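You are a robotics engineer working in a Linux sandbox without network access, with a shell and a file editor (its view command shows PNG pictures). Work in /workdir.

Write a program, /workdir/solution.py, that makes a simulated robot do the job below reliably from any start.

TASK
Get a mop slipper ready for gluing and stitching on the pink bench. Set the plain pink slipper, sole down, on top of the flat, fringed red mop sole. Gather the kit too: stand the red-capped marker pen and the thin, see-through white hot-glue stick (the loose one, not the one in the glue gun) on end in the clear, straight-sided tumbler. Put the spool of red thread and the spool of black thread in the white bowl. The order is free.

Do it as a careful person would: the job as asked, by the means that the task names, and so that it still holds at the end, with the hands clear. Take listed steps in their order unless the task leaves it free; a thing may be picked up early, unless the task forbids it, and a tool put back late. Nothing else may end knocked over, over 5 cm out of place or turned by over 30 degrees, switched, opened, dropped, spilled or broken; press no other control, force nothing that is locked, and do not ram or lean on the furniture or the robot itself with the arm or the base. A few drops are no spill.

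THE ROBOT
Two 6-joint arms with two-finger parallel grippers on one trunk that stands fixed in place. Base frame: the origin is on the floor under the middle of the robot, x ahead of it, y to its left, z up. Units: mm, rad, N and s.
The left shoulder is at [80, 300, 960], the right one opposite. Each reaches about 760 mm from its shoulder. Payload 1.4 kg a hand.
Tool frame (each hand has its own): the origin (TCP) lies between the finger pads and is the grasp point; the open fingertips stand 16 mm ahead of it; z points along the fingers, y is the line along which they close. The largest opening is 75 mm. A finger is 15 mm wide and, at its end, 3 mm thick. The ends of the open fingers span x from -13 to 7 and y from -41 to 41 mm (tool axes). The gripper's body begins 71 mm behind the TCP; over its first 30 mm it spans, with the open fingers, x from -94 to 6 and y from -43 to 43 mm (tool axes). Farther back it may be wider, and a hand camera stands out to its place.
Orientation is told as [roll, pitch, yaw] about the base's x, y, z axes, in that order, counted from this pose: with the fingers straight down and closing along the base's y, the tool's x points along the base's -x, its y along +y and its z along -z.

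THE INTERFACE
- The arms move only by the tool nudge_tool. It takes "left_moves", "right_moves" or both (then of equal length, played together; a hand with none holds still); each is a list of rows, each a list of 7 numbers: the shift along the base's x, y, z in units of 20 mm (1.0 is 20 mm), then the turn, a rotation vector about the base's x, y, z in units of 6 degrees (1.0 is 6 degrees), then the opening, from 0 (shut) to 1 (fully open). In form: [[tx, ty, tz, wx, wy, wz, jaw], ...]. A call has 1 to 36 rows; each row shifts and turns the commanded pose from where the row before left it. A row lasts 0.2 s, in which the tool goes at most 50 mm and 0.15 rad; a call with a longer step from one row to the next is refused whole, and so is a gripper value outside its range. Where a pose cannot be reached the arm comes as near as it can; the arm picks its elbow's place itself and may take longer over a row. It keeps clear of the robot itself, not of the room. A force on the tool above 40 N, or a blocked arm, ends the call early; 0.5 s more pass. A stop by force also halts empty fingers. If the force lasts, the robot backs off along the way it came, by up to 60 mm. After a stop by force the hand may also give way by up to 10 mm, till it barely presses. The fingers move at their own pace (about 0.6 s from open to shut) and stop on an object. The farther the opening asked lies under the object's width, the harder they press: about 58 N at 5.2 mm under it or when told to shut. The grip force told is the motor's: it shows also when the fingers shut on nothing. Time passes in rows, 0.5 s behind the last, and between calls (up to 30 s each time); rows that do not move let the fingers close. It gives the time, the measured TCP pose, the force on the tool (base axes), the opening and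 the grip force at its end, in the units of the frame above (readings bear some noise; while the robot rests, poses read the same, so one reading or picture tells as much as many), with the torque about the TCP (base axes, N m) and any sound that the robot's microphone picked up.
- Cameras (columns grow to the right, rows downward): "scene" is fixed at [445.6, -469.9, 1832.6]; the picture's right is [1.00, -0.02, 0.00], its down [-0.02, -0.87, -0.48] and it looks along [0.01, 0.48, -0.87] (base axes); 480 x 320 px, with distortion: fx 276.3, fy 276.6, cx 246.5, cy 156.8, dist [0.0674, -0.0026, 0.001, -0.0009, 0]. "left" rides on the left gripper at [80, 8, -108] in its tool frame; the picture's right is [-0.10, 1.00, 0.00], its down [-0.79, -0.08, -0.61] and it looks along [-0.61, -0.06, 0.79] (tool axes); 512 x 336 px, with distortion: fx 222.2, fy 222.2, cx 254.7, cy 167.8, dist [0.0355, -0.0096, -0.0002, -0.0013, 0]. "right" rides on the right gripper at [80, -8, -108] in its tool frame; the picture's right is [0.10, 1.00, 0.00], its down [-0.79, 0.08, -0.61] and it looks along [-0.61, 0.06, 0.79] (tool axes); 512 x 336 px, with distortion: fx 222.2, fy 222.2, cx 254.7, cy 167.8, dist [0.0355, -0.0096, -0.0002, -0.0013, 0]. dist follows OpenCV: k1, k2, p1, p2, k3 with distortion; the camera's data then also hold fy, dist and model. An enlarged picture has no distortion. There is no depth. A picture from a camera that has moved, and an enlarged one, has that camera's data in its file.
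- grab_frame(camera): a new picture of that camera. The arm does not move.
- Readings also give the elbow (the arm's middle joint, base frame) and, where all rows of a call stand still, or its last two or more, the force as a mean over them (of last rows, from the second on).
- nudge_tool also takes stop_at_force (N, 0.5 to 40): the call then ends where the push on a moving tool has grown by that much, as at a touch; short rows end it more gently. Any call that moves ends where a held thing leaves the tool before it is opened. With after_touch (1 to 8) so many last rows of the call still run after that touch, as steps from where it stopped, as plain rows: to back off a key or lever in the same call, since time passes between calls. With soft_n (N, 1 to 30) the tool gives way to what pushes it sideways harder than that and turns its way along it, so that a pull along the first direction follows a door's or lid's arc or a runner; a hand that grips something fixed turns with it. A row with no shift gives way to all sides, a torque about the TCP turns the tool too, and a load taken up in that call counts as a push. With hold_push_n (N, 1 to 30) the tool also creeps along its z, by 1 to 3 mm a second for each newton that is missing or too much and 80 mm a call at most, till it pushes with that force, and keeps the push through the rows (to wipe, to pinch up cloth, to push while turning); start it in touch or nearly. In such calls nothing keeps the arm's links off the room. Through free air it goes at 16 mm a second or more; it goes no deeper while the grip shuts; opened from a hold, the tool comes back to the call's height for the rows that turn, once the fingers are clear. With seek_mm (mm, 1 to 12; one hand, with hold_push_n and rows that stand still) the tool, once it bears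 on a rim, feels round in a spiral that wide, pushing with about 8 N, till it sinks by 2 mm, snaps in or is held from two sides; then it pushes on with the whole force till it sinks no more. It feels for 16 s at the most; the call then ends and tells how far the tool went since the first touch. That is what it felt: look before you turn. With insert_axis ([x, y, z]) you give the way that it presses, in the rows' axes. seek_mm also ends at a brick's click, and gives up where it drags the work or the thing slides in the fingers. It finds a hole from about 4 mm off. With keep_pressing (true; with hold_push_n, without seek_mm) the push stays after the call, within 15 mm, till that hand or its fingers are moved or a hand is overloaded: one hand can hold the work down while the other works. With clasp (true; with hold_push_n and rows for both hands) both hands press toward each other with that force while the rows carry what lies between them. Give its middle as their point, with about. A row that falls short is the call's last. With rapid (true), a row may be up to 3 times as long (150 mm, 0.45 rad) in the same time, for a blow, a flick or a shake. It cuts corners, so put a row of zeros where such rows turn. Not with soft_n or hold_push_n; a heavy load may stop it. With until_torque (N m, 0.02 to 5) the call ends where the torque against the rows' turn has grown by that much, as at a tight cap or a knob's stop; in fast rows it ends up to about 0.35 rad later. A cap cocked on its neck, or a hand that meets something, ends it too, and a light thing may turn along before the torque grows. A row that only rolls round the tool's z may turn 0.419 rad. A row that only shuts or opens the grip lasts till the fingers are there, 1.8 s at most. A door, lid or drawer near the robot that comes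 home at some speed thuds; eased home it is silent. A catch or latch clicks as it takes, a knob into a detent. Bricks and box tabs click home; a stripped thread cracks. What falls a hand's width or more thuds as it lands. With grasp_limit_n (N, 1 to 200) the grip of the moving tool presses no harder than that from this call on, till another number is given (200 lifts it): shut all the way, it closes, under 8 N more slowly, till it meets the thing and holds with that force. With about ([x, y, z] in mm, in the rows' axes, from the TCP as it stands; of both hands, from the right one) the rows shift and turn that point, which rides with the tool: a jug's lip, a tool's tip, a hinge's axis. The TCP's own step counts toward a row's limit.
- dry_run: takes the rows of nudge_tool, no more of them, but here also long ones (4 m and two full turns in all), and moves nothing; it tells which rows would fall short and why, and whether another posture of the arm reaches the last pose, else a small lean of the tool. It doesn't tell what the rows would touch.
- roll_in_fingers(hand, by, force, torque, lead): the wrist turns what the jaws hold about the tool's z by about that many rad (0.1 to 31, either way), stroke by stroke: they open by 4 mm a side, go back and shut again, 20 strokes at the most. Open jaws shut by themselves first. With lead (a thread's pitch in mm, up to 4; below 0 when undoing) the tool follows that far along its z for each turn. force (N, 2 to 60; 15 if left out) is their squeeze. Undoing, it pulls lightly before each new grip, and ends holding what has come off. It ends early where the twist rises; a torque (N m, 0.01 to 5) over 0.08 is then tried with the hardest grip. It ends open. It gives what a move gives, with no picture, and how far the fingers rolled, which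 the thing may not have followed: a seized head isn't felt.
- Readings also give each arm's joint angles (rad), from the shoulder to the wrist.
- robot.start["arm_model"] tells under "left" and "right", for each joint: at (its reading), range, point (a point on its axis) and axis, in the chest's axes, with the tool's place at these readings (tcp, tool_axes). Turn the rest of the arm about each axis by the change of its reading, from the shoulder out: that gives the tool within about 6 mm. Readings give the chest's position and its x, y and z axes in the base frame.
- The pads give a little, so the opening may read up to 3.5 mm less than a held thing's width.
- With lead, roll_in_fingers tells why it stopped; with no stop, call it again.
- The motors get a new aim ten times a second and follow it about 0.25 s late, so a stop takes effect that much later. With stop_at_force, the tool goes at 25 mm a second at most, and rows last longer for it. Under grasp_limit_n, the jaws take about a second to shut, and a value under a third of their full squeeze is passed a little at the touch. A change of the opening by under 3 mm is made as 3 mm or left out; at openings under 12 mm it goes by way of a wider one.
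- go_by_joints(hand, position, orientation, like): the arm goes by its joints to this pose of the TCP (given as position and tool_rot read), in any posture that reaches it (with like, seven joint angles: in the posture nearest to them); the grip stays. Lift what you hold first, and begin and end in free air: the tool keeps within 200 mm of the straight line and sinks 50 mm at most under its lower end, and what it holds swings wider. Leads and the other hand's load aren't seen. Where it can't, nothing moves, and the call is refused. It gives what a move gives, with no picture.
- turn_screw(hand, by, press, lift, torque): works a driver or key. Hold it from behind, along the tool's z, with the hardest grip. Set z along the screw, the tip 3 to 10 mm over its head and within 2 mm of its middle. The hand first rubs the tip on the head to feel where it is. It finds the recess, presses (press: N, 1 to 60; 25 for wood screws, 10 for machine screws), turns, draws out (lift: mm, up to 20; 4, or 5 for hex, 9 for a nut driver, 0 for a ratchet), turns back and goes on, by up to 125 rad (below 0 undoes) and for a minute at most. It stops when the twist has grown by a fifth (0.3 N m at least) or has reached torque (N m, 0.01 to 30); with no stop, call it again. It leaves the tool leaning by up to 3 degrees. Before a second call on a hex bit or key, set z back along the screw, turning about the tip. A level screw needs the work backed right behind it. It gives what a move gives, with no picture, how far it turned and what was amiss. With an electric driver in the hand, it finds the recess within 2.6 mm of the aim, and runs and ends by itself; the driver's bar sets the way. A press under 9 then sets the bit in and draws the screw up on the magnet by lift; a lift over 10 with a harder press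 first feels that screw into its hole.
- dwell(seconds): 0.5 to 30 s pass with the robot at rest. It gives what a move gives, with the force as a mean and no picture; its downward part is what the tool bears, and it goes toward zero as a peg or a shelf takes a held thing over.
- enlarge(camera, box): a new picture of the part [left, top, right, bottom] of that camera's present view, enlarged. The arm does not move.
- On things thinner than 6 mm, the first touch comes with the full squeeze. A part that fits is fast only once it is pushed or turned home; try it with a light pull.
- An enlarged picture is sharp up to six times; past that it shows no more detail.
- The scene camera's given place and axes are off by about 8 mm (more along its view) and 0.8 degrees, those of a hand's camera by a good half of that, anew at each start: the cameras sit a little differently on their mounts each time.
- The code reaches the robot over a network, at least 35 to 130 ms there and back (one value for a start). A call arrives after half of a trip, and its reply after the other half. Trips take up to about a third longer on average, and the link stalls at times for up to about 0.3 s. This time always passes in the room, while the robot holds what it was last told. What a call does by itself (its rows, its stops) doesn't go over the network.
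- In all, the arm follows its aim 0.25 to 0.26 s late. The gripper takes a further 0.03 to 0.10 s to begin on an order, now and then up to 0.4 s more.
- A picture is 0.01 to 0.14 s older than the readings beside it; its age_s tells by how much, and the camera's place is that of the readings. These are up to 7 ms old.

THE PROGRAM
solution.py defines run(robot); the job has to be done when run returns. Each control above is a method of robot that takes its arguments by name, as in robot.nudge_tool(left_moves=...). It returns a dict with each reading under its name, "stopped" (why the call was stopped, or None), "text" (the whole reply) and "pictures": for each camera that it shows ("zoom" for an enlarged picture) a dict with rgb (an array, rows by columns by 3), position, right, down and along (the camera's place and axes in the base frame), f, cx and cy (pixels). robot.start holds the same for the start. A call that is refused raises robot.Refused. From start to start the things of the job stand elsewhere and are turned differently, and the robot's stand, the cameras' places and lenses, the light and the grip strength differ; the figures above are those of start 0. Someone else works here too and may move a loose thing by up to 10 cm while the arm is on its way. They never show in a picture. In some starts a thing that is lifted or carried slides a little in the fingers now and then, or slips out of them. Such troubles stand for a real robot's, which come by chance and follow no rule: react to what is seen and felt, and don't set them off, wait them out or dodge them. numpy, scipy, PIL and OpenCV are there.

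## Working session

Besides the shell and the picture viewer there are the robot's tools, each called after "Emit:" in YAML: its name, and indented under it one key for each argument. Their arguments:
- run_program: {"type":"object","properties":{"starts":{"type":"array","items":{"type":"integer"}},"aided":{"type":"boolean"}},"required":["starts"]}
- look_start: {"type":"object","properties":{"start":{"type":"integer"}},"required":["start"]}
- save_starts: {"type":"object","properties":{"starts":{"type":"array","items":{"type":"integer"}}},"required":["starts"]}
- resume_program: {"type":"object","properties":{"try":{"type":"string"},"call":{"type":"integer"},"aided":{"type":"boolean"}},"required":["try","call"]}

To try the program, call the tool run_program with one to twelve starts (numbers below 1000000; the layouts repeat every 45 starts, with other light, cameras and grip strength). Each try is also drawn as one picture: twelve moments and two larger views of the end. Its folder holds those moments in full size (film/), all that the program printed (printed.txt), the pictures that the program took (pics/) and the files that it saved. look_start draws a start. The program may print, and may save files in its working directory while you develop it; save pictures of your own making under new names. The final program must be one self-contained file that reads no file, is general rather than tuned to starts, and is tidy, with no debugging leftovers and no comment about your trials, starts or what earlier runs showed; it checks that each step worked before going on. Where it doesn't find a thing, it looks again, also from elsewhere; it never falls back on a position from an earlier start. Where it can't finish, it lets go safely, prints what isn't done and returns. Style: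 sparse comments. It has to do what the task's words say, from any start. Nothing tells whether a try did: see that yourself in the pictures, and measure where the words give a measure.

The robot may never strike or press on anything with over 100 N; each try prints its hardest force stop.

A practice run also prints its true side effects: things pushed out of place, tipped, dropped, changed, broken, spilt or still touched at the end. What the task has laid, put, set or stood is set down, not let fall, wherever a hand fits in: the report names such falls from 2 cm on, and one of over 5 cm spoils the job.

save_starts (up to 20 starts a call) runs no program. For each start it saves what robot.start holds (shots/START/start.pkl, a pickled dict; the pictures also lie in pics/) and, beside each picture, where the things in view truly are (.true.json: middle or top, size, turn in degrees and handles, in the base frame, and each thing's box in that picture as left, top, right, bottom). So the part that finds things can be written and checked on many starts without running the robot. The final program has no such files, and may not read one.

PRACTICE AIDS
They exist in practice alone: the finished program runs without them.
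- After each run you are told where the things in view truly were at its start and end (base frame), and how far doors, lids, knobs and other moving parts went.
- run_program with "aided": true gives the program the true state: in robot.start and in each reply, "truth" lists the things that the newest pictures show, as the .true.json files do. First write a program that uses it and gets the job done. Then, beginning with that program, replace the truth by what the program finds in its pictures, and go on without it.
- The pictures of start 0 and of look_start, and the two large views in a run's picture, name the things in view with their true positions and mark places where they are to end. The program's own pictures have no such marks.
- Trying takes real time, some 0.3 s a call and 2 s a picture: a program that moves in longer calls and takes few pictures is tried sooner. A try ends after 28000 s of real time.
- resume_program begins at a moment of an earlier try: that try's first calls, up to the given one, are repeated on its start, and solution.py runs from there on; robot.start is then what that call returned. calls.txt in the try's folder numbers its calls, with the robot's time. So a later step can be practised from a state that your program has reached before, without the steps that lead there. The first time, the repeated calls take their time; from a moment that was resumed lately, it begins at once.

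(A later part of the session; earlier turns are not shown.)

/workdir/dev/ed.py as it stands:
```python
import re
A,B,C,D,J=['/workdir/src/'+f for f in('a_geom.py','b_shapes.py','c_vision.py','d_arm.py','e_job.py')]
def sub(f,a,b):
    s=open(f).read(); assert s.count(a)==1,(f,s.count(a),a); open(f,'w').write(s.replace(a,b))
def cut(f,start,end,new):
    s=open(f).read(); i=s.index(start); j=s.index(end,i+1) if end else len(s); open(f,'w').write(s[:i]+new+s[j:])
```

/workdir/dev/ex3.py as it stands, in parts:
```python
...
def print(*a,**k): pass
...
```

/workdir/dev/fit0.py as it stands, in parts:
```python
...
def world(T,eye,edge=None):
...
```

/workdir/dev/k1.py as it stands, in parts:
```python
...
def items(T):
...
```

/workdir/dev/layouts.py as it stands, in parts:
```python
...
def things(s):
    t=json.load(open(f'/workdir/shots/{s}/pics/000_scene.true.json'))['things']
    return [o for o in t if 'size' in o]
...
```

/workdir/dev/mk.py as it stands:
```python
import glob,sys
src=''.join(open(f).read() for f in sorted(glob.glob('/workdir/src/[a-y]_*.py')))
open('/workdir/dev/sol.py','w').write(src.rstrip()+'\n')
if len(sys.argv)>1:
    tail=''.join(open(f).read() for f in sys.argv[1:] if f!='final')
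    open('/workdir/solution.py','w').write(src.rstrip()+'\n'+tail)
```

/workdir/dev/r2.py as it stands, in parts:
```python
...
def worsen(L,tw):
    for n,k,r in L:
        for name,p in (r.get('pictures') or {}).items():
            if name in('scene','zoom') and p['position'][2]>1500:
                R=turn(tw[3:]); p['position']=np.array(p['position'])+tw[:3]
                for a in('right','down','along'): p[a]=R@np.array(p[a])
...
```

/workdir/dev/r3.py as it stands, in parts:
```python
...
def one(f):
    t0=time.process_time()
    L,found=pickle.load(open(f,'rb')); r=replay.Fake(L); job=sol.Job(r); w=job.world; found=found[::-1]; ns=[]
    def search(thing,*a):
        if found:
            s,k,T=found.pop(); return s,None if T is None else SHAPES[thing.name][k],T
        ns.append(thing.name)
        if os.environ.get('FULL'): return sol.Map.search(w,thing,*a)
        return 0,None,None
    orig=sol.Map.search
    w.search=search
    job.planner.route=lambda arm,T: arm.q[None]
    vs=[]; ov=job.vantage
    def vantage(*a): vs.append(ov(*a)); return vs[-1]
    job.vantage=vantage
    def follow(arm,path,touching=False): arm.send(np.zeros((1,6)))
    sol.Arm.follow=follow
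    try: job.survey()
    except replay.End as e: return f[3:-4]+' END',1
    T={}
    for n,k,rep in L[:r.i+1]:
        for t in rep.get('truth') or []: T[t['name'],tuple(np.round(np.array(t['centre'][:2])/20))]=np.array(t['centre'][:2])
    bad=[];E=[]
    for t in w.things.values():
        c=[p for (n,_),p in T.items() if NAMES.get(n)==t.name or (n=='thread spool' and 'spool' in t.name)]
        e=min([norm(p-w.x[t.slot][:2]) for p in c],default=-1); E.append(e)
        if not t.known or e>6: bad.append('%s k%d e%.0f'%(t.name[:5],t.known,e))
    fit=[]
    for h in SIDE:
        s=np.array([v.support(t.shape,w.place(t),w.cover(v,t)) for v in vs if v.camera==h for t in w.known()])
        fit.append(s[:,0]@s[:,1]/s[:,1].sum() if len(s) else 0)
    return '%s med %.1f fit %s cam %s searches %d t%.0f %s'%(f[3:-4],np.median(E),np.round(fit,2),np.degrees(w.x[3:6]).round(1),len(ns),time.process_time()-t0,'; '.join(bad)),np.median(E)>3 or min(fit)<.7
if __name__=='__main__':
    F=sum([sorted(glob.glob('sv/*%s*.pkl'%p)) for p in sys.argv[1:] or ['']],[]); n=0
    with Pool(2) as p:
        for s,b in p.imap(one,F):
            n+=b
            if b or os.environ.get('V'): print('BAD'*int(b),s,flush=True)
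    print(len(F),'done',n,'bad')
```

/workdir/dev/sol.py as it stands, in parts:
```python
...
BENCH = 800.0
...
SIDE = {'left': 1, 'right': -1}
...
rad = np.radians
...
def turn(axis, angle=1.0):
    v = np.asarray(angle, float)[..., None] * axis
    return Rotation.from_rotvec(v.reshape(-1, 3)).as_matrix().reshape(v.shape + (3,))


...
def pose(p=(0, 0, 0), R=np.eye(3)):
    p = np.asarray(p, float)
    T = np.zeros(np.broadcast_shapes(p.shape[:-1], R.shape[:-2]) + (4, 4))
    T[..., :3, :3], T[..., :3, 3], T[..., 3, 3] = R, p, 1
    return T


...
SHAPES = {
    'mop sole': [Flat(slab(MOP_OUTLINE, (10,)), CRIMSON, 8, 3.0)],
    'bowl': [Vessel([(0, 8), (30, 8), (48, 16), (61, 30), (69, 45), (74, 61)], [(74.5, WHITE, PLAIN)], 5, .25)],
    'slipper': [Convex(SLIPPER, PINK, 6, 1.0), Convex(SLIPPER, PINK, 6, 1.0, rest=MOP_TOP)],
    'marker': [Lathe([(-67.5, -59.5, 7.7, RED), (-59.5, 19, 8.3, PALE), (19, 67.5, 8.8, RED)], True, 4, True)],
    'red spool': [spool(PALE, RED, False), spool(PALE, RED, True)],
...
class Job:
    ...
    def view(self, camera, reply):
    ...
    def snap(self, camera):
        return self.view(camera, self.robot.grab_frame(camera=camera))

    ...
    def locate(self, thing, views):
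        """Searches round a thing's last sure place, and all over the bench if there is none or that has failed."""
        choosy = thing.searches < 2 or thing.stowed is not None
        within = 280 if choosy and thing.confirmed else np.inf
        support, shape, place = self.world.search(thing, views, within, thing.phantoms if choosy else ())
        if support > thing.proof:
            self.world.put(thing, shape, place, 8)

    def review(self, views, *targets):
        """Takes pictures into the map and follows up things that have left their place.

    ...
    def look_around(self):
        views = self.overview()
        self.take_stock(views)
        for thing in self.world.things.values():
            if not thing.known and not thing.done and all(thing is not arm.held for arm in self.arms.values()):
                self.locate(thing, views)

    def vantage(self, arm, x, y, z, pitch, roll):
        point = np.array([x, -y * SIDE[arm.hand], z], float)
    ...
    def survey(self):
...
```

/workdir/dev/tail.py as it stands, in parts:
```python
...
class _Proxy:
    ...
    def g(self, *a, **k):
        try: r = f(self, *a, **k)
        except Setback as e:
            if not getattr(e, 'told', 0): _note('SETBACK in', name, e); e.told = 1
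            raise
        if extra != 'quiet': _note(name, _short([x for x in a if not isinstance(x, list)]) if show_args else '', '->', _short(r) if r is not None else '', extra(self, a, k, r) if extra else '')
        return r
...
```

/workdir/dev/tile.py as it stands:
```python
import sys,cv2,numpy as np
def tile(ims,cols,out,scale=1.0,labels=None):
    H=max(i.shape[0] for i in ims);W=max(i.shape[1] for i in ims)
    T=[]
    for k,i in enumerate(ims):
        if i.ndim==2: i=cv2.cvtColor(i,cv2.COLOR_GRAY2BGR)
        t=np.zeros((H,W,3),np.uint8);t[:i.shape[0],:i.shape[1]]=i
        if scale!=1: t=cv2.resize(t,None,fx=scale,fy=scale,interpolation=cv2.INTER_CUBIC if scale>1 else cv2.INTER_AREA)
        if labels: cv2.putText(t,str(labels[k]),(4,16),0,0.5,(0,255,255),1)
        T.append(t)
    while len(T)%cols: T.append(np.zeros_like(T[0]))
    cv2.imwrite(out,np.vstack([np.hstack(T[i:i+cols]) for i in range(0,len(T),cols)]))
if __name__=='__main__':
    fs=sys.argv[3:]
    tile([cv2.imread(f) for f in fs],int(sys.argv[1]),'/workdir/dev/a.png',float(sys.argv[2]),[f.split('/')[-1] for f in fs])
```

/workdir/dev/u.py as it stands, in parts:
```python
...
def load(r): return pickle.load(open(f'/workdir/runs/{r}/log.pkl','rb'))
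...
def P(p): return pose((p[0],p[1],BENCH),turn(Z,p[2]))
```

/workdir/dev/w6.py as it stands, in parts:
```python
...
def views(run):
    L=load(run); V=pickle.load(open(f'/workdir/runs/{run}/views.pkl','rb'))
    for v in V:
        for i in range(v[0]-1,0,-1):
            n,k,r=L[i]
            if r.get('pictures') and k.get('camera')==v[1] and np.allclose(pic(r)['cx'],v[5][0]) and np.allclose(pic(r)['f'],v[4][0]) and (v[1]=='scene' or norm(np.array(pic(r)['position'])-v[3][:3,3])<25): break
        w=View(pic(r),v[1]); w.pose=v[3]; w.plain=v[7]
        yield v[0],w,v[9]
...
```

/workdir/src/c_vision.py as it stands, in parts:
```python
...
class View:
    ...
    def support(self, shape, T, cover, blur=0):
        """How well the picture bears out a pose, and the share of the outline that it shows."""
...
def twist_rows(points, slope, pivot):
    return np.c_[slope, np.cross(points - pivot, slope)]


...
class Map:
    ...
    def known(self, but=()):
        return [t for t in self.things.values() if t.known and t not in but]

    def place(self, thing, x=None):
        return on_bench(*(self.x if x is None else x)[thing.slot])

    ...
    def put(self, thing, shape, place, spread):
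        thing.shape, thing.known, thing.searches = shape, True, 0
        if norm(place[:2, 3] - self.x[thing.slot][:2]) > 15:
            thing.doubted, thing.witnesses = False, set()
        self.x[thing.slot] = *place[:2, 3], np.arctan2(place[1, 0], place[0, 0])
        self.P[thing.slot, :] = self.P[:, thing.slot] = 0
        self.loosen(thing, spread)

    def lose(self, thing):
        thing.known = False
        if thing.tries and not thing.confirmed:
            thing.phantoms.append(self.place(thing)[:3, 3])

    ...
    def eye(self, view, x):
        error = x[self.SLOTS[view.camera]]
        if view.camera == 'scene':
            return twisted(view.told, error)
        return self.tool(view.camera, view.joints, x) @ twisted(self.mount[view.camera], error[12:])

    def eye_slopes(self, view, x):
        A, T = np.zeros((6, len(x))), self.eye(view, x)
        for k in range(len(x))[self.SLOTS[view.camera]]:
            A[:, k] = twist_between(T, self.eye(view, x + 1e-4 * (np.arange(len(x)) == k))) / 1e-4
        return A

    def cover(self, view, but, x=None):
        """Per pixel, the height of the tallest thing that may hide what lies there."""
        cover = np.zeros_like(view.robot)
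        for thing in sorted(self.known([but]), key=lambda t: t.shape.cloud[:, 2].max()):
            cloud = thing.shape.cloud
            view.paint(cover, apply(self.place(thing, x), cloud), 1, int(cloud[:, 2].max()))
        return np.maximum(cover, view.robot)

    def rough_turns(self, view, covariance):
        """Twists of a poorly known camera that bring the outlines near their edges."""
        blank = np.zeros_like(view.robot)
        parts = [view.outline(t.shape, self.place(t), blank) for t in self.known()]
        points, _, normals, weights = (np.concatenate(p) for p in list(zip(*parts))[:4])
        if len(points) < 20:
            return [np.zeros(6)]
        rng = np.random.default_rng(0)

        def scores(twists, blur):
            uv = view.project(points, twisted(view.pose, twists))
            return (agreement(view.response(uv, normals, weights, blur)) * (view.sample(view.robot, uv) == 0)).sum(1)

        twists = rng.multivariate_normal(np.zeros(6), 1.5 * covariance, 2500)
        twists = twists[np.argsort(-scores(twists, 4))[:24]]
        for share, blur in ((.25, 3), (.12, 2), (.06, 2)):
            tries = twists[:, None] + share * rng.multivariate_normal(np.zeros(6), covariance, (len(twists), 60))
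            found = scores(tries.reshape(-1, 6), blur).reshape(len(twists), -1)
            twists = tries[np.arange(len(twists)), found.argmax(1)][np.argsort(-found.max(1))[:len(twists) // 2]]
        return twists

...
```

```bash
cd /workdir/dev; python3 - <<'E'
from ed import *
sub(C,"""        twists = rng.multivariate_normal(np.zeros(6), 1.5 * covariance, 2500)
        twists = twists[np.argsort(-scores(twists, 4))[:24]]
        for share, blur in ((.25, 3), (.12, 2), (.06, 2)):
""","""        twists = rng.multivariate_normal(np.zeros(6), covariance, (4, 2500)) * np.array([1, 1.4, 1.8, 2.2])[:, None, None]
        twists = np.vstack([some[np.argsort(-scores(some, 6))[:24]] for some in twists])
        for share, blur in ((.5, 6), (.3, 4), (.2, 3), (.12, 2), (.06, 2)):
""")
sub('r3.py',"""    fit=[]
    for h in SIDE:
        s=np.array([v.support(t.shape,w.place(t),w.cover(v,t)) for v in vs if v.camera==h for t in w.known()])
        fit.append(s[:,0]@s[:,1]/s[:,1].sum() if len(s) else 0)
""","")
sub('r3.py',"""    try: job.survey()
""","""    fit=[]; ot=job.take_stock; first=[]
    def ts(views,*a):
        K=w.known(); first.append({t.name:w.x[t.slot][:2].copy() for t in K}); ot(views,*a)
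        s=np.array([v.support(t.shape,w.place(t),w.cover(v,t)) for v in views for t in K])
        fit.append(s[:,0]@s[:,1]/s[:,1].sum() if len(s) else 0)
    job.take_stock=ts
    try: job.survey()
""")
sub('r3.py',"""E.append(e)
""","""E.append(e)
        if t.name in first[0] and c: E0.append(min([first[0][t.name]-p for p in c],key=norm))
""")
sub('r3.py',"bad=[];E=[]","bad=[];E=[];E0=[]")
sub('r3.py',"np.degrees(w.x[3:6]).round(1)","np.median(E0,0).round()")
sub('r3.py',"cam %s","off %s")
sub('r3.py',"np.median(E)>3 or min(fit)<.7","np.median(E)>8 or min(fit)<.8")
sub('r3.py',"e>6","e>9")
E
python3 mk.py; time V=1 python3 r3.py
```

```text
BAD 033_start4070 med 263.7 fit [0.14 0.03] off [-78.  66.] searches 19 t7 mop s k0 e749; bowl k0 e535; slipp k0 e133; marke k0 e83; red s k0 e97; black k0 e85; tumbl k0 e613; glue  k0 e394
BAD 033_start4073 med 6.2 fit [0.76 0.91] off [ 3. 29.] searches 2 t8 tumbl k0 e679
BAD 033_start4074 med 33.5 fit [0.45 0.52] off [30. 48.] searches 11 t4 mop s k0 e34; bowl k0 e33; slipp k0 e32; marke k1 e29; red s k1 e35; black k1 e36; tumbl k0 e784; glue  k1 e25
BAD 033_start4075 med 27.8 fit [0.69 0.38] off [ 27. -40.] searches 10 t6 mop s k0 e7; bowl k0 e642; slipp k0 e11; marke k1 e34; red s k1 e29; black k1 e23; tumbl k0 e34; glue  k1 e27
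BAD 033_start4076 med 5.1 fit [0.74 0.89] off [ -1. -32.] searches 1 t6 
 033_start4077 med 2.2 fit [0.91 0.86] off [ 1. 13.] searches 2 t8 tumbl k0 e3
BAD 033_start4078 med 14.4 fit [0.53 0.58] off [ 28. -30.] searches 7 t5 mop s k1 e13; bowl k1 e14; slipp k1 e13; marke k0 e20; red s k1 e16; black k1 e17; tumbl k1 e14; glue  k1 e13
 033_start4079 med 1.5 fit [0.93 0.94] off [-2. -7.] searches 0 t6 
 033_start4080 med 5.1 fit [0.96 0.81] off [-17.   2.] searches 0 t7 glue  k1 e11
 033_start4081 med 4.8 fit [0.89 0.86] off [ -1. -25.] searches 0 t5 
BAD 033_start4082 med 58.4 fit [0.35 0.22] off [14. 72.] searches 17 t7 mop s k0 e41; bowl k0 e545; slipp k0 e47; marke k0 e58; red s k1 e58; black k0 e60; tumbl k0 e714; glue  k1 e56
BAD 033_start4083 med 56.0 fit [0.11 0.29] off [-14.  63.] searches 18 t9 mop s k0 e79; bowl k0 e539; slipp k0 e64; marke k1 e48; red s k0 e53; black k1 e55; tumbl k0 e45; glue  k0 e57
 034_start2034 med 4.7 fit [0.88 0.91] off [-22.  10.] searches 1 t7 
BAD 034_start4070 med 27.0 fit [0.41 0.45] off [-27.  15.] searches 12 t8 mop s k1 e14; bowl k0 e535; slipp k0 e32; marke k1 e21; red s k0 e22; black k1 e19; tumbl k0 e613; glue  k1 e42
BAD 034_start4077 med 6.9 fit [0.78 0.84] off [-24. -23.] searches 2 t8 red s k1 e9; tumbl k0 e9; glue  k1 e10
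BAD 034_start4081 med 55.4 fit [0.13 0.27] off [-62.  -1.] searches 16 t8 mop s k0 e44; bowl k1 e52; slipp k1 e50; marke k0 e61; red s k0 e56; black k0 e55; tumbl k0 e58; glue  k1 e61
BAD 034_start4084 med 71.7 fit [0.1  0.09] off [-46.  57.] searches 20 t8 mop s k0 e64; bowl k0 e72; slipp k1 e66; marke k1 e82; red s k0 e71; black k0 e71; tumbl k0 e736; glue  k0 e83
BAD 034_start4085 med 10.5 fit [0.83 0.85] off [38. 21.] searches 1 t5 marke k1 e12; red s k1 e13; black k1 e11; tumbl k1 e13; glue  k1 e10
BAD 034_start4086 med 61.4 fit [0.07 0.28] off [ 6. 70.] searches 19 t9 mop s k0 e62; bowl k0 e59; slipp k0 e57; marke k0 e62; red s k1 e61; black k0 e45; tumbl k1 e62; glue  k0 e62
BAD 034_start4087 med 92.8 fit [0.41 0.11] off [  2. -96.] searches 17 t5 mop s k0 e46; bowl k0 e610; slipp k0 e60; marke k0 e119; red s k0 e80; black k0 e92; tumbl k0 e731; glue  k1 e94
BAD 034_start4088 med 66.3 fit [0.36 0.1 ] off [-66. -35.] searches 19 t9 mop s k0 e85; bowl k0 e69; slipp k0 e75; marke k1 e59; red s k0 e64; black k0 e61; tumbl k0 e60; glue  k0 e69
 034_start4090 med 4.5 fit [0.95 0.84] off [10. 13.] searches 0 t6 
BAD 035_start4091 med 8.7 fit [0.77 0.56] off [23. 37.] searches 1 t6 marke k1 e10; red s k1 e12; black k1 e9; tumbl k1 e10
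BAD 035_start4092 med 13.3 fit [0.76 0.56] off [27. 25.] searches 7 t5 mop s k1 e14; bowl k0 e656; slipp k0 e12; marke k1 e12; red s k1 e14; black k1 e13; tumbl k0 e782; glue  k1 e11
BAD 035_start4093 med 39.9 fit [0.36 0.22] off [-16. -46.] searches 13 t7 mop s k1 e27; bowl k0 e648; slipp k1 e31; marke k0 e47; red s k1 e30; black k0 e48; tumbl k0 e35; glue  k1 e45
 035_start4094 med 3.5 fit [0.91 0.85] off [-15.  18.] searches 1 t5 
 035_start4096 med 2.3 fit [0.92 0.89] off [-8. 11.] searches 1 t5 
BAD 035_start4099 med 50.9 fit [0.11 0.49] off [-40.  31.] searches 15 t5 mop s k1 e56; bowl k0 e630; slipp k0 e56; marke k0 e38; red s k1 e39; black k0 e46; tumbl k0 e667; glue  k1 e46
BAD 035_start4102 med 4.3 fit [0.72 0.85] off [ -6. -29.] searches 0 t7 
BAD 035_start4105 med 58.0 fit [0.25 0.24] off [ 63. -26.] searches 13 t7 mop s k0 e84; bowl k1 e60; slipp k0 e70; marke k0 e41; red s k1 e56; black k1 e61; tumbl k0 e47; glue  k1 e52
BAD 035_start4108 med 4.3 fit [0.97 0.8 ] off [ 14. -17.] searches 0 t8 glue  k1 e12
 035_start4110 med 1.5 fit [0.94 0.87] off [ -1. -11.] searches 0 t6 
BAD 035_start4114 med 17.1 fit [0.37 0.39] off [25. 44.] searches 10 t5 mop s k1 e17; bowl k1 e15; slipp k1 e17; marke k1 e14; red s k1 e17; black k1 e17; tumbl k0 e18; glue  k0 e16
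 035_start4115 med 4.9 fit [0.84 0.81] off [-31. -13.] searches 1 t7 
34 done 24 bad
real	1m55.602s
user	3m34.996s
sys	0m7.280s
```

```bash
cd /workdir/dev; python3 - <<'E'
from ed import *
sub(C,"""    def lose(self, thing):
""","""    def tie(self, thing, view):
        \"\"\"Lets the place of a thing just found share the errors of the camera that found it.\"\"\"
        ray = self.place(thing)[:3, 3] - view.pose[:3, 3]
        level = np.eye(2, 3) - np.outer(ray[:2] / ray[2], Z)
        F = np.eye(len(self.x))
        F[thing.slot][:2] += twist_rows(ray, level, 0) @ self.eye_slopes(view, self.x)
        self.P = F @ self.P @ F.T

    def lose(self, thing):
""")
sub(J,"""            self.world.put(thing, shape, place, 8)

    def review""","""            self.world.put(thing, shape, place, 8)
            self.world.tie(thing, views[0])

    def review""")
E
python3 mk.py; time V=1 python3 r3.py
```

```text
BAD 033_start4070 med 172.7 fit [0.88 0.88] off [-45.  41.] searches 6 t4 mop s k0 e749; bowl k0 e535; tumbl k0 e613; glue  k1 e344
 033_start4073 med 2.3 fit [0.95 0.94] off [-7. -7.] searches 2 t7 tumbl k0 e679
 033_start4074 med 1.2 fit [0.96 0.92] off [12. 14.] searches 2 t7 tumbl k0 e784
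BAD 033_start4075 med 4.0 fit [0.8  0.87] off [29.  6.] searches 3 t5 bowl k0 e642
 033_start4076 med 1.5 fit [0.95 0.91] off [15.  2.] searches 1 t5 
 033_start4077 med 1.2 fit [0.93 0.87] off [-6.  8.] searches 2 t5 tumbl k0 e0
 033_start4078 med 1.6 fit [0.97 0.88] off [ 19. -10.] searches 0 t7 
 033_start4079 med 2.0 fit [0.96 0.94] off [20. 10.] searches 0 t8 
 033_start4080 med 2.6 fit [0.87 0.83] off [-30.  -1.] searches 0 t5 glue  k1 e9
 033_start4081 med 1.1 fit [0.94 0.87] off [-6. -9.] searches 0 t5 
 033_start4082 med 2.5 fit [0.85 0.89] off [5. 8.] searches 5 t5 bowl k0 e545; tumbl k0 e714
BAD 033_start4083 med 3.1 fit [0.8  0.87] off [ 1. 13.] searches 2 t4 mop s k1 e10; bowl k0 e539
 034_start2034 med 1.0 fit [0.88 0.91] off [-18.   9.] searches 0 t4 
BAD 034_start4070 med 8.0 fit [0.74 0.71] off [  4. -11.] searches 8 t5 mop s k1 e20; bowl k0 e535; tumbl k0 e613; glue  k0 e15
 034_start4077 med 1.4 fit [0.92 0.88] off [ 2. -5.] searches 2 t5 tumbl k0 e0
 034_start4081 med 1.1 fit [0.94 0.88] off [-42.  18.] searches 0 t7 
 034_start4084 med 2.4 fit [0.83 0.96] off [-51.  18.] searches 5 t4 tumbl k0 e736; glue  k0 e7
 034_start4085 med 1.7 fit [0.94 0.92] off [33. -8.] searches 0 t6 
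 034_start4086 med 3.3 fit [0.86 0.93] off [ 7. 40.] searches 0 t7 
BAD 034_start4087 med 6.5 fit [0.77 0.88] off [ 32. -41.] searches 4 t5 bowl k0 e610; tumbl k0 e731
 034_start4088 med 1.1 fit [0.94 0.84] off [-39. -26.] searches 0 t6 
 034_start4090 med 1.8 fit [0.96 0.85] off [-0. 25.] searches 0 t5 
 035_start4091 med 1.5 fit [0.94 0.81] off [47. 23.] searches 0 t5 
 035_start4092 med 1.5 fit [0.83 0.94] off [ 13. -16.] searches 4 t8 bowl k0 e656; tumbl k0 e782
 035_start4093 med 3.0 fit [0.82 0.9 ] off [  1. -10.] searches 2 t4 bowl k0 e648
 035_start4094 med 1.2 fit [0.95 0.86] off [-1. 15.] searches 0 t5 
 035_start4096 med 0.7 fit [0.91 0.9 ] off [ 0. 22.] searches 1 t6 
 035_start4099 med 3.1 fit [0.82 0.88] off [-25.  25.] searches 4 t4 bowl k0 e630; tumbl k0 e667
 035_start4102 med 1.3 fit [0.94 0.93] off [-21.   9.] searches 0 t7 
 035_start4105 med 1.4 fit [0.96 0.95] off [ 46. -22.] searches 0 t6 
 035_start4108 med 0.9 fit [0.97 0.83] off [13. -5.] searches 0 t6 glue  k1 e10
 035_start4110 med 1.4 fit [0.96 0.89] off [-11.   9.] searches 0 t5 
 035_start4114 med 1.2 fit [0.95 0.92] off [21.  7.] searches 1 t6 
 035_start4115 med 1.1 fit [0.87 0.92] off [-21. -11.] searches 1 t7 
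34 done 5 bad
real	1m38.511s
user	3m3.292s
sys	0m6.471s
```

```bash
cd /workdir/dev; mkdir -p sv0; cat > r4.py <<'E'
from u import *
import glob
for f in sorted(glob.glob('/workdir/runs/0[23]*/log.pkl')):
    run=f.split('/')[3]
    L=pickle.load(open(f,'rb'))[:40]
    if [k.get('camera') for n,k,r in L[1:] if n=='grab_frame'][:10]!=['scene']+['left']*4+['right']*4+['scene']: print('skip',run); continue
    if any(g.endswith(run[3:]+'.pkl') for g in os.listdir('sv0')): continue
    V=pickle.load(open(f.replace('log','views'),'rb'))[0][9]
    found=[(1,V[n][0],P(V[n][1])) if n in V else (0,None,None) for n in SHAPES]
    pickle.dump((L,found),open(f'sv0/{run}.pkl','wb'))
E
python3 r4.py; ls sv0 | wc -l; python3 - <<'E'
from ed import *
sub('r3.py',"""L,found=pickle.load(open(f,'rb')); r=""","""L,found=pickle.load(open(f,'rb'))
    W=float(os.environ.get('W',0))
    if W:
        import zlib,r2
        tw=np.random.default_rng(zlib.crc32(f.encode())).normal(size=6)*np.r_[8,8,12,rad([.6]*3)]*W
        c=np.array(L[0][2]['pictures']['scene']['position']); r2.worsen(L,tw)
        for i,(s,k,T) in enumerate(found):
            if T is None: continue
            h=[10,61,30,8,21,21,110,3][i]; d=turn(tw[3:])@(T[:3,3]+h*Z-c); p=c+tw[:3]; p=p+d*(BENCH+h-p[2])/d[2]
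            found[i]=(s,k,pose(p-h*Z,turn(Z,tw[5])@T[:3,:3]))
    r=""")
sub('r3.py',"'sv/*%s*.pkl'%p","os.environ.get('D','sv0')+'/*%s*.pkl'%p")
sub('r3.py',"""for s,b in p.imap(one,F):
            n+=b""","""for s,b,*m in p.imap(one,F):
            n+=b; M+=m""")
sub('r3.py',"n=0\n","n=0; M=[]\n")
sub('r3.py',"min(fit)<.8","min(fit)<.75,np.r_[np.median(E),fit,np.median(E0,0),sd]")
sub('r3.py',"K=w.known(); first","K=w.known(); sd.extend([] if sd else np.sqrt(np.diag(w.P)[K[0].slot][:2])); first")
sub('r3.py',"first=[]","first=[]; sd=[]")
sub('r3.py',"print(len(F),'done',n,'bad')","print(len(F),'done',n,'bad; med err, fits, off, sd: mean',np.mean(M,0),'rms',np.sqrt(np.mean(np.square(M),0)),'max',np.max(M,0))")
E
time python3 r3.py
```

```text
skip 020_start0
skip 020_start1
skip 020_start10
skip 020_start35
skip 020_start36
skip 020_start5
skip 020_start8
88
BAD /024_start160 med 1.0 fit [0.72 0.89] off [ -7. -15.] searches 3 t7 mop s k1 e9; glue  k0 e2
BAD /032_start4070 med 1.0 fit [0.74 0.9 ] off [ 0. -4.] searches 2 t8 mop s k1 e16; glue  k1 e632
88 done 2 bad; med err, fits, off, sd: mean [ 1.21  0.93  0.89 -0.06  1.21 11.36 10.13] rms [ 1.28  0.93  0.89  9.08  9.05 11.55 10.16] max [ 3.03  0.99  0.95 20.79 21.22 18.34 11.91]
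real	4m58.603s
user	9m19.471s
sys	0m19.934s
```

```bash
cd /workdir/dev; time W=1.5 python3 r3.py; cp sol.py sol_new.py; cat ../src_bak7/[a-e]_*.py > sol.py; python3 r3.py; python3 mk.py
```

```text
BAD /022_start42 med 45.2 fit [0.68 0.56] off [-7. 56.] searches 12 t8 marke k0 e58; red s k0 e47; black k0 e50; tumbl k0 e56; glue  k1 e43
BAD /024_start160 med 1.2 fit [0.73 0.89] off [ 11. -24.] searches 3 t5 mop s k1 e9; glue  k0 e2
BAD /024_start168 med 2.5 fit [0.74 0.93] off [11. 30.] searches 0 t6 
BAD /028_start288 med 1.4 fit [0.74 0.91] off [-32.  -8.] searches 0 t5 
BAD /032_start4070 med 0.9 fit [0.67 0.9 ] off [10.  6.] searches 4 t7 mop s k1 e17; glue  k0 e635
BAD /035_start4108 med 3.8 fit [0.95 0.65] off [ 46. -16.] searches 4 t8 marke k0 e40; tumbl k0 e39
88 done 6 bad; med err, fits, off, sd: mean [ 1.91  0.92  0.88  1.04  2.48 11.46 10.26] rms [ 5.05  0.92  0.88 19.97 19.82 11.67 10.34] max [45.15  0.99  0.95 55.65 55.89 18.49 19.74]
BAD /023_start105 med 5.7 fit [0.74 0.82] off [-19.  30.] searches 0 t3 
BAD /024_start160 med 2.2 fit [0.71 0.9 ] off [-9. -4.] searches 3 t3 glue  k0 e3
BAD /024_start167 med 11.9 fit [0.63 0.71] off [ -4. -44.] searches 2 t5 mop s k1 e12; bowl k1 e11; slipp k1 e12; marke k1 e11; red s k1 e15; black k1 e13; tumbl k1 e12; glue  k1 e16
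BAD /026_start2032 med 4.8 fit [0.65 0.9 ] off [  3. -32.] searches 2 t6 mop s k1 e15
BAD /028_start378 med 3.9 fit [0.63 0.82] off [-12. -19.] searches 1 t4 
BAD /032_start4070 med 2.9 fit [0.74 0.88] off [-20.   6.] searches 3 t4 glue  k0 e654
BAD /035_start4102 med 3.8 fit [0.75 0.88] off [  1. -26.] searches 0 t3 
BAD /035_start4114 med 36.4 fit [0.36 0.3 ] off [25. 43.] searches 15 t3 mop s k0 e35; bowl k1 e35; slipp k1 e36; marke k0 e38; red s k0 e40; black k1 e36; tumbl k1 e42; glue  k0 e37
88 done 8 bad; med err, fits, off, sd: mean [ 3.53  0.9   0.86 -4.28 -0.89  4.18  3.01] rms [ 5.29  0.9   0.87 11.71 14.5   4.19  3.01] max [36.37  0.98  0.94 27.04 42.99  4.86  3.88]
real	4m41.009s
user	8m47.040s
sys	0m19.882s
```

```bash
cd /workdir/dev; python3 - <<'E'
from ed import *
sub('r3.py',"""    try: job.survey()
""","""    if os.environ.get('V')=='2':
        of=w.fuse
        def fuse(v):
            s=of(v); print(f[4:-4],v.camera,' '.join('%s:%.2f/%.1f'%(t.name[:5],*x) for t,x in s.items() if x[1]),w.x[:3].round(),np.degrees(w.x[3:6]).round(1)); return s
        w.fuse=fuse
    try: job.survey()
""")
E
W=1.5 V=2 python3 r3.py 022_start42;  W=1.5 V=2 python3 r3.py 035_start4108; V=2 python3 r3.py 024_start160
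```

```text
BAD /022_start42 med 45.2 fit [0.68 0.56] off [-7. 56.] searches 12 t9 marke k0 e58; red s k0 e47; black k0 e50; tumbl k0 e56; glue  k1 e43
022_start42 scene bowl:0.06/0.7 marke:-0.02/1.0 red s:-0.01/1.0 black:-0.17/0.7 tumbl:0.01/1.0 glue :0.53/1.0 [0. 0. 2.] [-0.1  0.   0. ]
022_start42 scene bowl:0.04/1.0 slipp:0.03/0.2 marke:0.01/1.0 red s:-0.03/1.0 black:-0.19/0.7 tumbl:0.01/1.0 glue :0.52/1.0 [0. 0. 3.] [-0.1  0.1  0. ]
022_start42 scene mop s:0.08/0.4 bowl:0.06/1.0 slipp:0.12/0.8 marke:0.01/1.0 red s:0.00/0.2 black:-0.21/0.7 glue :0.48/1.0 [0. 0. 3.] [-0.1  0.1  0. ]
022_start42 scene mop s:0.04/0.9 bowl:0.01/0.1 slipp:0.23/0.4 [0. 0. 3.] [-0.1  0.1  0. ]
022_start42 scene bowl:0.07/0.7 marke:0.01/1.0 red s:-0.02/1.0 black:-0.20/0.7 tumbl:0.00/1.0 [0. 0. 3.] [-0.1  0.1  0. ]
022_start42 scene bowl:0.05/1.0 slipp:0.05/0.4 marke:0.02/1.0 red s:0.08/1.0 black:-0.20/0.7 tumbl:0.03/1.0 glue :0.52/1.0 [0. 0. 4.] [-0.2  0.1  0. ]
022_start42 scene mop s:0.05/0.8 bowl:1.00/1.0 slipp:0.09/1.0 red s:0.08/1.0 black:-0.24/0.7 glue :0.43/0.8 [0. 0. 3.] [-0.2  0.2 -0. ]
022_start42 scene mop s:0.06/1.0 bowl:1.00/0.2 slipp:0.11/1.0 [0. 0. 3.] [-0.2  0.2 -0. ]
022_start42 left mop s:0.97/0.6 bowl:1.00/0.5 slipp:0.92/0.7 marke:0.14/0.2 red s:0.35/0.3 black:-0.02/0.9 glue :0.39/0.8 [  3. -14.  -0.] [-0.4  0.1  1.1]
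022_start42 left mop s:0.96/0.8 bowl:1.00/0.8 slipp:0.98/0.8 red s:-0.08/0.4 [ 4. -8. -2.] [-0.3  0.2  0.5]
022_start42 left mop s:0.99/0.9 bowl:1.00/0.4 slipp:0.95/0.6 black:0.11/0.5 [ 4. -7. -2.] [-0.3  0.2  0.5]
022_start42 left mop s:0.96/0.7 bowl:1.00/0.7 slipp:0.96/0.8 red s:-0.00/0.2 [ 4. -6. -2.] [-0.3  0.2  0.5]
022_start42 right mop s:0.81/0.7 bowl:1.00/0.5 slipp:1.00/0.3 marke:0.29/0.6 glue :0.54/1.0 [ 1. -7.  0.] [-0.3 -0.   0.6]
022_start42 right mop s:0.87/0.5 bowl:1.00/0.9 slipp:0.98/1.0 marke:0.04/1.0 tumbl:0.31/0.1 glue :0.77/0.4 [-1. -8.  1.] [-0.3 -0.1  0.6]
022_start42 right mop s:0.76/0.3 bowl:0.97/0.4 slipp:1.00/0.3 marke:-0.01/1.0 tumbl:0.02/0.7 glue :0.56/1.0 [-1. -8.  1.] [-0.3 -0.1  0.6]
022_start42 right mop s:0.87/0.5 bowl:1.00/0.8 slipp:0.96/0.5 marke:0.11/0.9 tumbl:0.16/0.3 glue :0.52/1.0 [-1. -9.  1.] [-0.3 -0.1  0.6]
1 done 1 bad; med err, fits, off, sd: mean [45.15  0.68  0.56 -7.33 55.89 13.64 13.35] rms [45.15  0.68  0.56  7.33 55.89 13.64 13.35] max [45.15  0.68  0.56 -7.33 55.89 13.64 13.35]
BAD /035_start4108 med 3.8 fit [0.95 0.65] off [ 46. -16.] searches 4 t8 marke k0 e40; tumbl k0 e39
035_start4108 scene bowl:1.00/0.7 marke:0.01/1.0 red s:0.00/1.0 black:-0.00/1.0 tumbl:0.00/1.0 glue :-0.01/1.0 [-0. -0.  2.] [ 0.4  0.2 -0. ]
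035_start4108 scene bowl:1.00/1.0 slipp:0.05/0.6 marke:0.02/1.0 red s:-0.01/1.0 black:-0.01/1.0 tumbl:0.00/1.0 glue :-0.01/1.0 [-0. -0.  5.] [ 0.6  0.2 -0. ]
035_start4108 scene mop s:0.22/0.4 bowl:1.00/1.0 slipp:0.16/1.0 red s:-0.13/1.0 black:-0.02/1.0 glue :-0.01/1.0 [0. 0. 6.] [ 0.6  0.2 -0. ]
035_start4108 scene mop s:0.51/1.0 slipp:0.20/1.0 [0. 0. 6.] [ 0.6  0.2 -0. ]
035_start4108 scene bowl:1.00/0.6 marke:0.02/1.0 red s:-0.00/1.0 black:-0.01/1.0 tumbl:0.00/1.0 glue :-0.02/1.0 [0. 0. 6.] [ 0.6  0.2 -0. ]
035_start4108 scene bowl:1.00/1.0 slipp:0.10/0.8 marke:0.02/1.0 red s:-0.01/1.0 black:-0.02/1.0 tumbl:0.00/1.0 glue :-0.02/1.0 [ 0. -0.  6.] [ 0.6  0.2 -0. ]
035_start4108 scene mop s:0.68/0.5 bowl:1.00/1.0 slipp:0.20/1.0 red s:-0.08/1.0 black:-0.02/1.0 glue :0.00/0.5 [0. 0. 7.] [ 0.6  0.2 -0. ]
035_start4108 scene mop s:0.88/1.0 slipp:0.16/0.9 [0. 0. 6.] [ 0.6  0.2 -0. ]
035_start4108 left mop s:0.86/0.7 bowl:1.00/0.7 slipp:0.98/1.0 marke:0.99/0.2 black:0.94/1.0 glue :0.99/0.7 [-4. -1.  6.] [ 0.7  0.3 -0.5]
035_start4108 left mop s:0.95/0.7 bowl:1.00/0.6 slipp:0.99/0.8 red s:1.00/1.0 black:1.00/1.0 [-3.  0.  6.] [ 0.7  0.3 -0.5]
035_start4108 left mop s:0.98/0.7 bowl:1.00/0.6 slipp:0.97/0.7 marke:-0.03/0.1 red s:0.90/0.8 black:0.96/0.9 [-4.  1.  6.] [ 0.7  0.3 -0.5]
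035_start4108 left mop s:1.00/0.7 bowl:1.00/0.7 slipp:0.98/0.7 red s:1.00/1.0 black:0.99/1.0 [-4.  1.  6.] [ 0.7  0.3 -0.5]
035_start4108 right mop s:0.69/0.3 bowl:1.00/0.4 slipp:0.87/0.3 marke:-0.01/0.7 red s:0.99/0.4 black:0.92/1.0 glue :0.99/1.0 [-6.  3.  7.] [ 0.7  0.4 -0.2]
035_start4108 right bowl:1.00/0.5 slipp:0.95/0.5 marke:0.01/1.0 red s:1.00/0.6 black:0.93/1.0 glue :1.00/1.0 [-6.  3.  7.] [ 0.7  0.4 -0.2]
035_start4108 right bowl:1.00/0.3 slipp:0.97/0.2 marke:-0.12/1.0 tumbl:0.02/1.0 glue :0.95/1.0 [-5.  3.  7.] [ 0.7  0.4 -0.2]
035_start4108 right bowl:1.00/0.5 slipp:0.88/0.6 marke:-0.02/1.0 black:0.89/0.5 tumbl:0.08/0.5 glue :1.00/1.0 [-5.  2.  7.] [ 0.7  0.4 -0.3]
1 done 1 bad; med err, fits, off, sd: mean [  3.83   0.95   0.65  45.77 -15.78  11.61   9.21] rms [ 3.83  0.95  0.65 45.77 15.78 11.61  9.21] max [  3.83   0.95   0.65  45.77 -15.78  11.61   9.21]
BAD /024_start160 med 1.0 fit [0.72 0.89] off [ -7. -15.] searches 3 t7 mop s k1 e9; glue  k0 e2
024_start160 scene bowl:1.00/1.0 slipp:1.00/0.3 marke:0.98/1.0 red s:1.00/1.0 black:0.96/1.0 tumbl:1.00/1.0 glue :0.91/1.0 [-0. -0. -4.] [-0.6 -0.1  0. ]
024_start160 scene mop s:0.84/0.4 bowl:1.00/1.0 slipp:0.99/0.9 marke:0.96/0.4 red s:1.00/0.5 black:0.95/1.0 tumbl:1.00/0.2 glue :0.97/1.0 [-0. -0. -6.] [-0.5 -0.1  0.1]
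024_start160 scene mop s:0.70/0.9 bowl:1.00/0.8 slipp:0.99/1.0 black:0.95/0.9 [-0. -0. -7.] [-0.3 -0.1  0.1]
024_start160 scene mop s:0.73/1.0 slipp:0.99/0.5 [-0. -0. -7.] [-0.3 -0.1  0.1]
024_start160 scene mop s:0.84/0.3 bowl:1.00/1.0 slipp:1.00/1.0 marke:0.97/1.0 red s:0.99/1.0 black:0.95/1.0 tumbl:1.00/1.0 glue :0.99/1.0 [ 0.  0. -7.] [-0.4 -0.   0.1]
024_start160 scene mop s:0.85/0.2 bowl:1.00/1.0 slipp:0.98/0.7 marke:1.00/0.3 red s:1.00/1.0 black:0.95/1.0 tumbl:1.00/1.0 glue :0.99/1.0 [ 0.  0. -6.] [-0.4 -0.   0.1]
024_start160 scene mop s:0.76/1.0 bowl:1.00/1.0 slipp:0.98/1.0 [ 0.  0. -7.] [-0.4 -0.   0.1]
024_start160 scene mop s:0.75/1.0 bowl:1.00/0.2 slipp:0.95/0.8 [ 0.  0. -7.] [-0.3 -0.   0.1]
024_start160 left mop s:0.69/0.7 bowl:1.00/0.5 slipp:0.99/0.7 red s:0.92/1.0 black:0.86/1.0 glue :-0.18/0.5 [-1. 12. -8.] [-0.3 -0.  -0.6]
024_start160 left mop s:0.64/0.8 bowl:1.00/1.0 slipp:0.99/1.0 glue :0.46/0.7 [-0. 14. -8.] [-0.3 -0.  -0.6]
024_start160 left mop s:0.59/0.9 bowl:0.99/0.5 slipp:0.93/0.8 red s:0.95/1.0 [ 0. 15. -8.] [-0.3 -0.1 -0.5]
024_start160 left mop s:0.60/0.8 bowl:1.00/0.8 slipp:0.98/0.8 [ 1. 16. -8.] [-0.3 -0.1 -0.5]
024_start160 right mop s:0.37/0.4 bowl:1.00/0.2 slipp:1.00/0.8 marke:0.99/0.8 red s:0.97/0.7 black:0.95/0.4 tumbl:0.98/0.1 [ 4. 14. -8.] [-0.2 -0.1 -0.3]
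024_start160 right mop s:0.86/0.2 bowl:1.00/0.9 slipp:0.96/0.6 marke:0.90/0.7 black:0.81/1.0 [ 2. 13. -9.] [-0.2 -0.1 -0.3]
024_start160 right bowl:1.00/0.2 slipp:0.98/0.6 marke:0.86/0.8 red s:0.99/1.0 black:0.93/1.0 tumbl:0.84/0.4 [ 2. 12. -9.] [-0.2 -0.1 -0.3]
024_start160 right mop s:0.59/0.2 bowl:1.00/0.5 slipp:0.97/0.6 marke:0.91/1.0 red s:0.90/0.4 black:0.89/1.0 tumbl:0.63/0.9 [ 3. 11. -9.] [-0.1 -0.1 -0.3]
1 done 1 bad; med err, fits, off, sd: mean [  1.     0.72   0.89  -7.34 -15.49  15.51   9.91] rms [ 1.    0.72  0.89  7.34 15.49 15.51  9.91] max [  1.     0.72   0.89  -7.34 -15.49  15.51   9.91]
```

```bash
cd /workdir/dev; python3 - <<'E'
from ed import *
sub(C,"""        twists = rng.multivariate_normal(np.zeros(6), covariance, (4, 2500)) * np.array([1, 1.4, 1.8, 2.2])[:, None, None]
""","""        twists = [rng.multivariate_normal(np.zeros(6), width * covariance, 2500) for width in (1, 2, 3, 5)]
""")
sub(J,"""        for thing in self.world.things.values():
            self.locate(thing, views)
        for view in views:
            self.world.fuse(view)
""","""        # What is found first sets the camera's scale right, which brings out the rest.
        for _ in range(2):
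            missing = [t for t in self.world.things.values() if not t.known]
            for thing in missing:
                self.locate(thing, views)
            for view in views if missing else ():
                self.world.fuse(view)
""")
E
python3 mk.py; time D=sv FULL=1 V=1 python3 r3.py 033_start4070 033_start4073 033_start4075 033_start4082 034_start4070 034_start4087 035_start4092 035_start4099
```

```text
 033_start4070 med 2.3 fit [0.93 0.86] off [-36.  47.] searches 7 t27 glue  k1 e344
 033_start4073 med 2.2 fit [0.97 0.92] off [ -3. -11.] searches 1 t10 
 033_start4075 med 2.1 fit [0.94 0.88] off [27. 20.] searches 1 t7 
 033_start4082 med 1.1 fit [0.92 0.88] off [3. 5.] searches 4 t15 
 034_start4070 med 0.8 fit [0.96 0.91] off [13. -7.] searches 7 t22 
 034_start4087 med 6.1 fit [0.89 0.9 ] off [ 35. -39.] searches 5 t19 
 035_start4092 med 1.1 fit [0.87 0.94] off [ 18. -15.] searches 4 t16 
 035_start4099 med 2.2 fit [0.87 0.88] off [-23.  22.] searches 3 t16 
8 done 0 bad; med err, fits, off, sd: mean [ 2.22  0.92  0.9   4.29  2.73 12.07 10.75] rms [ 2.71  0.92  0.9  23.38 25.14 12.28 10.85] max [ 6.05  0.97  0.94 35.44 46.68 15.6  13.55]
real	1m7.955s
user	2m8.012s
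sys	0m3.623s
```

```bash
cd /workdir/dev; python3 mk.py tail.py
```

```text
(no output)
```

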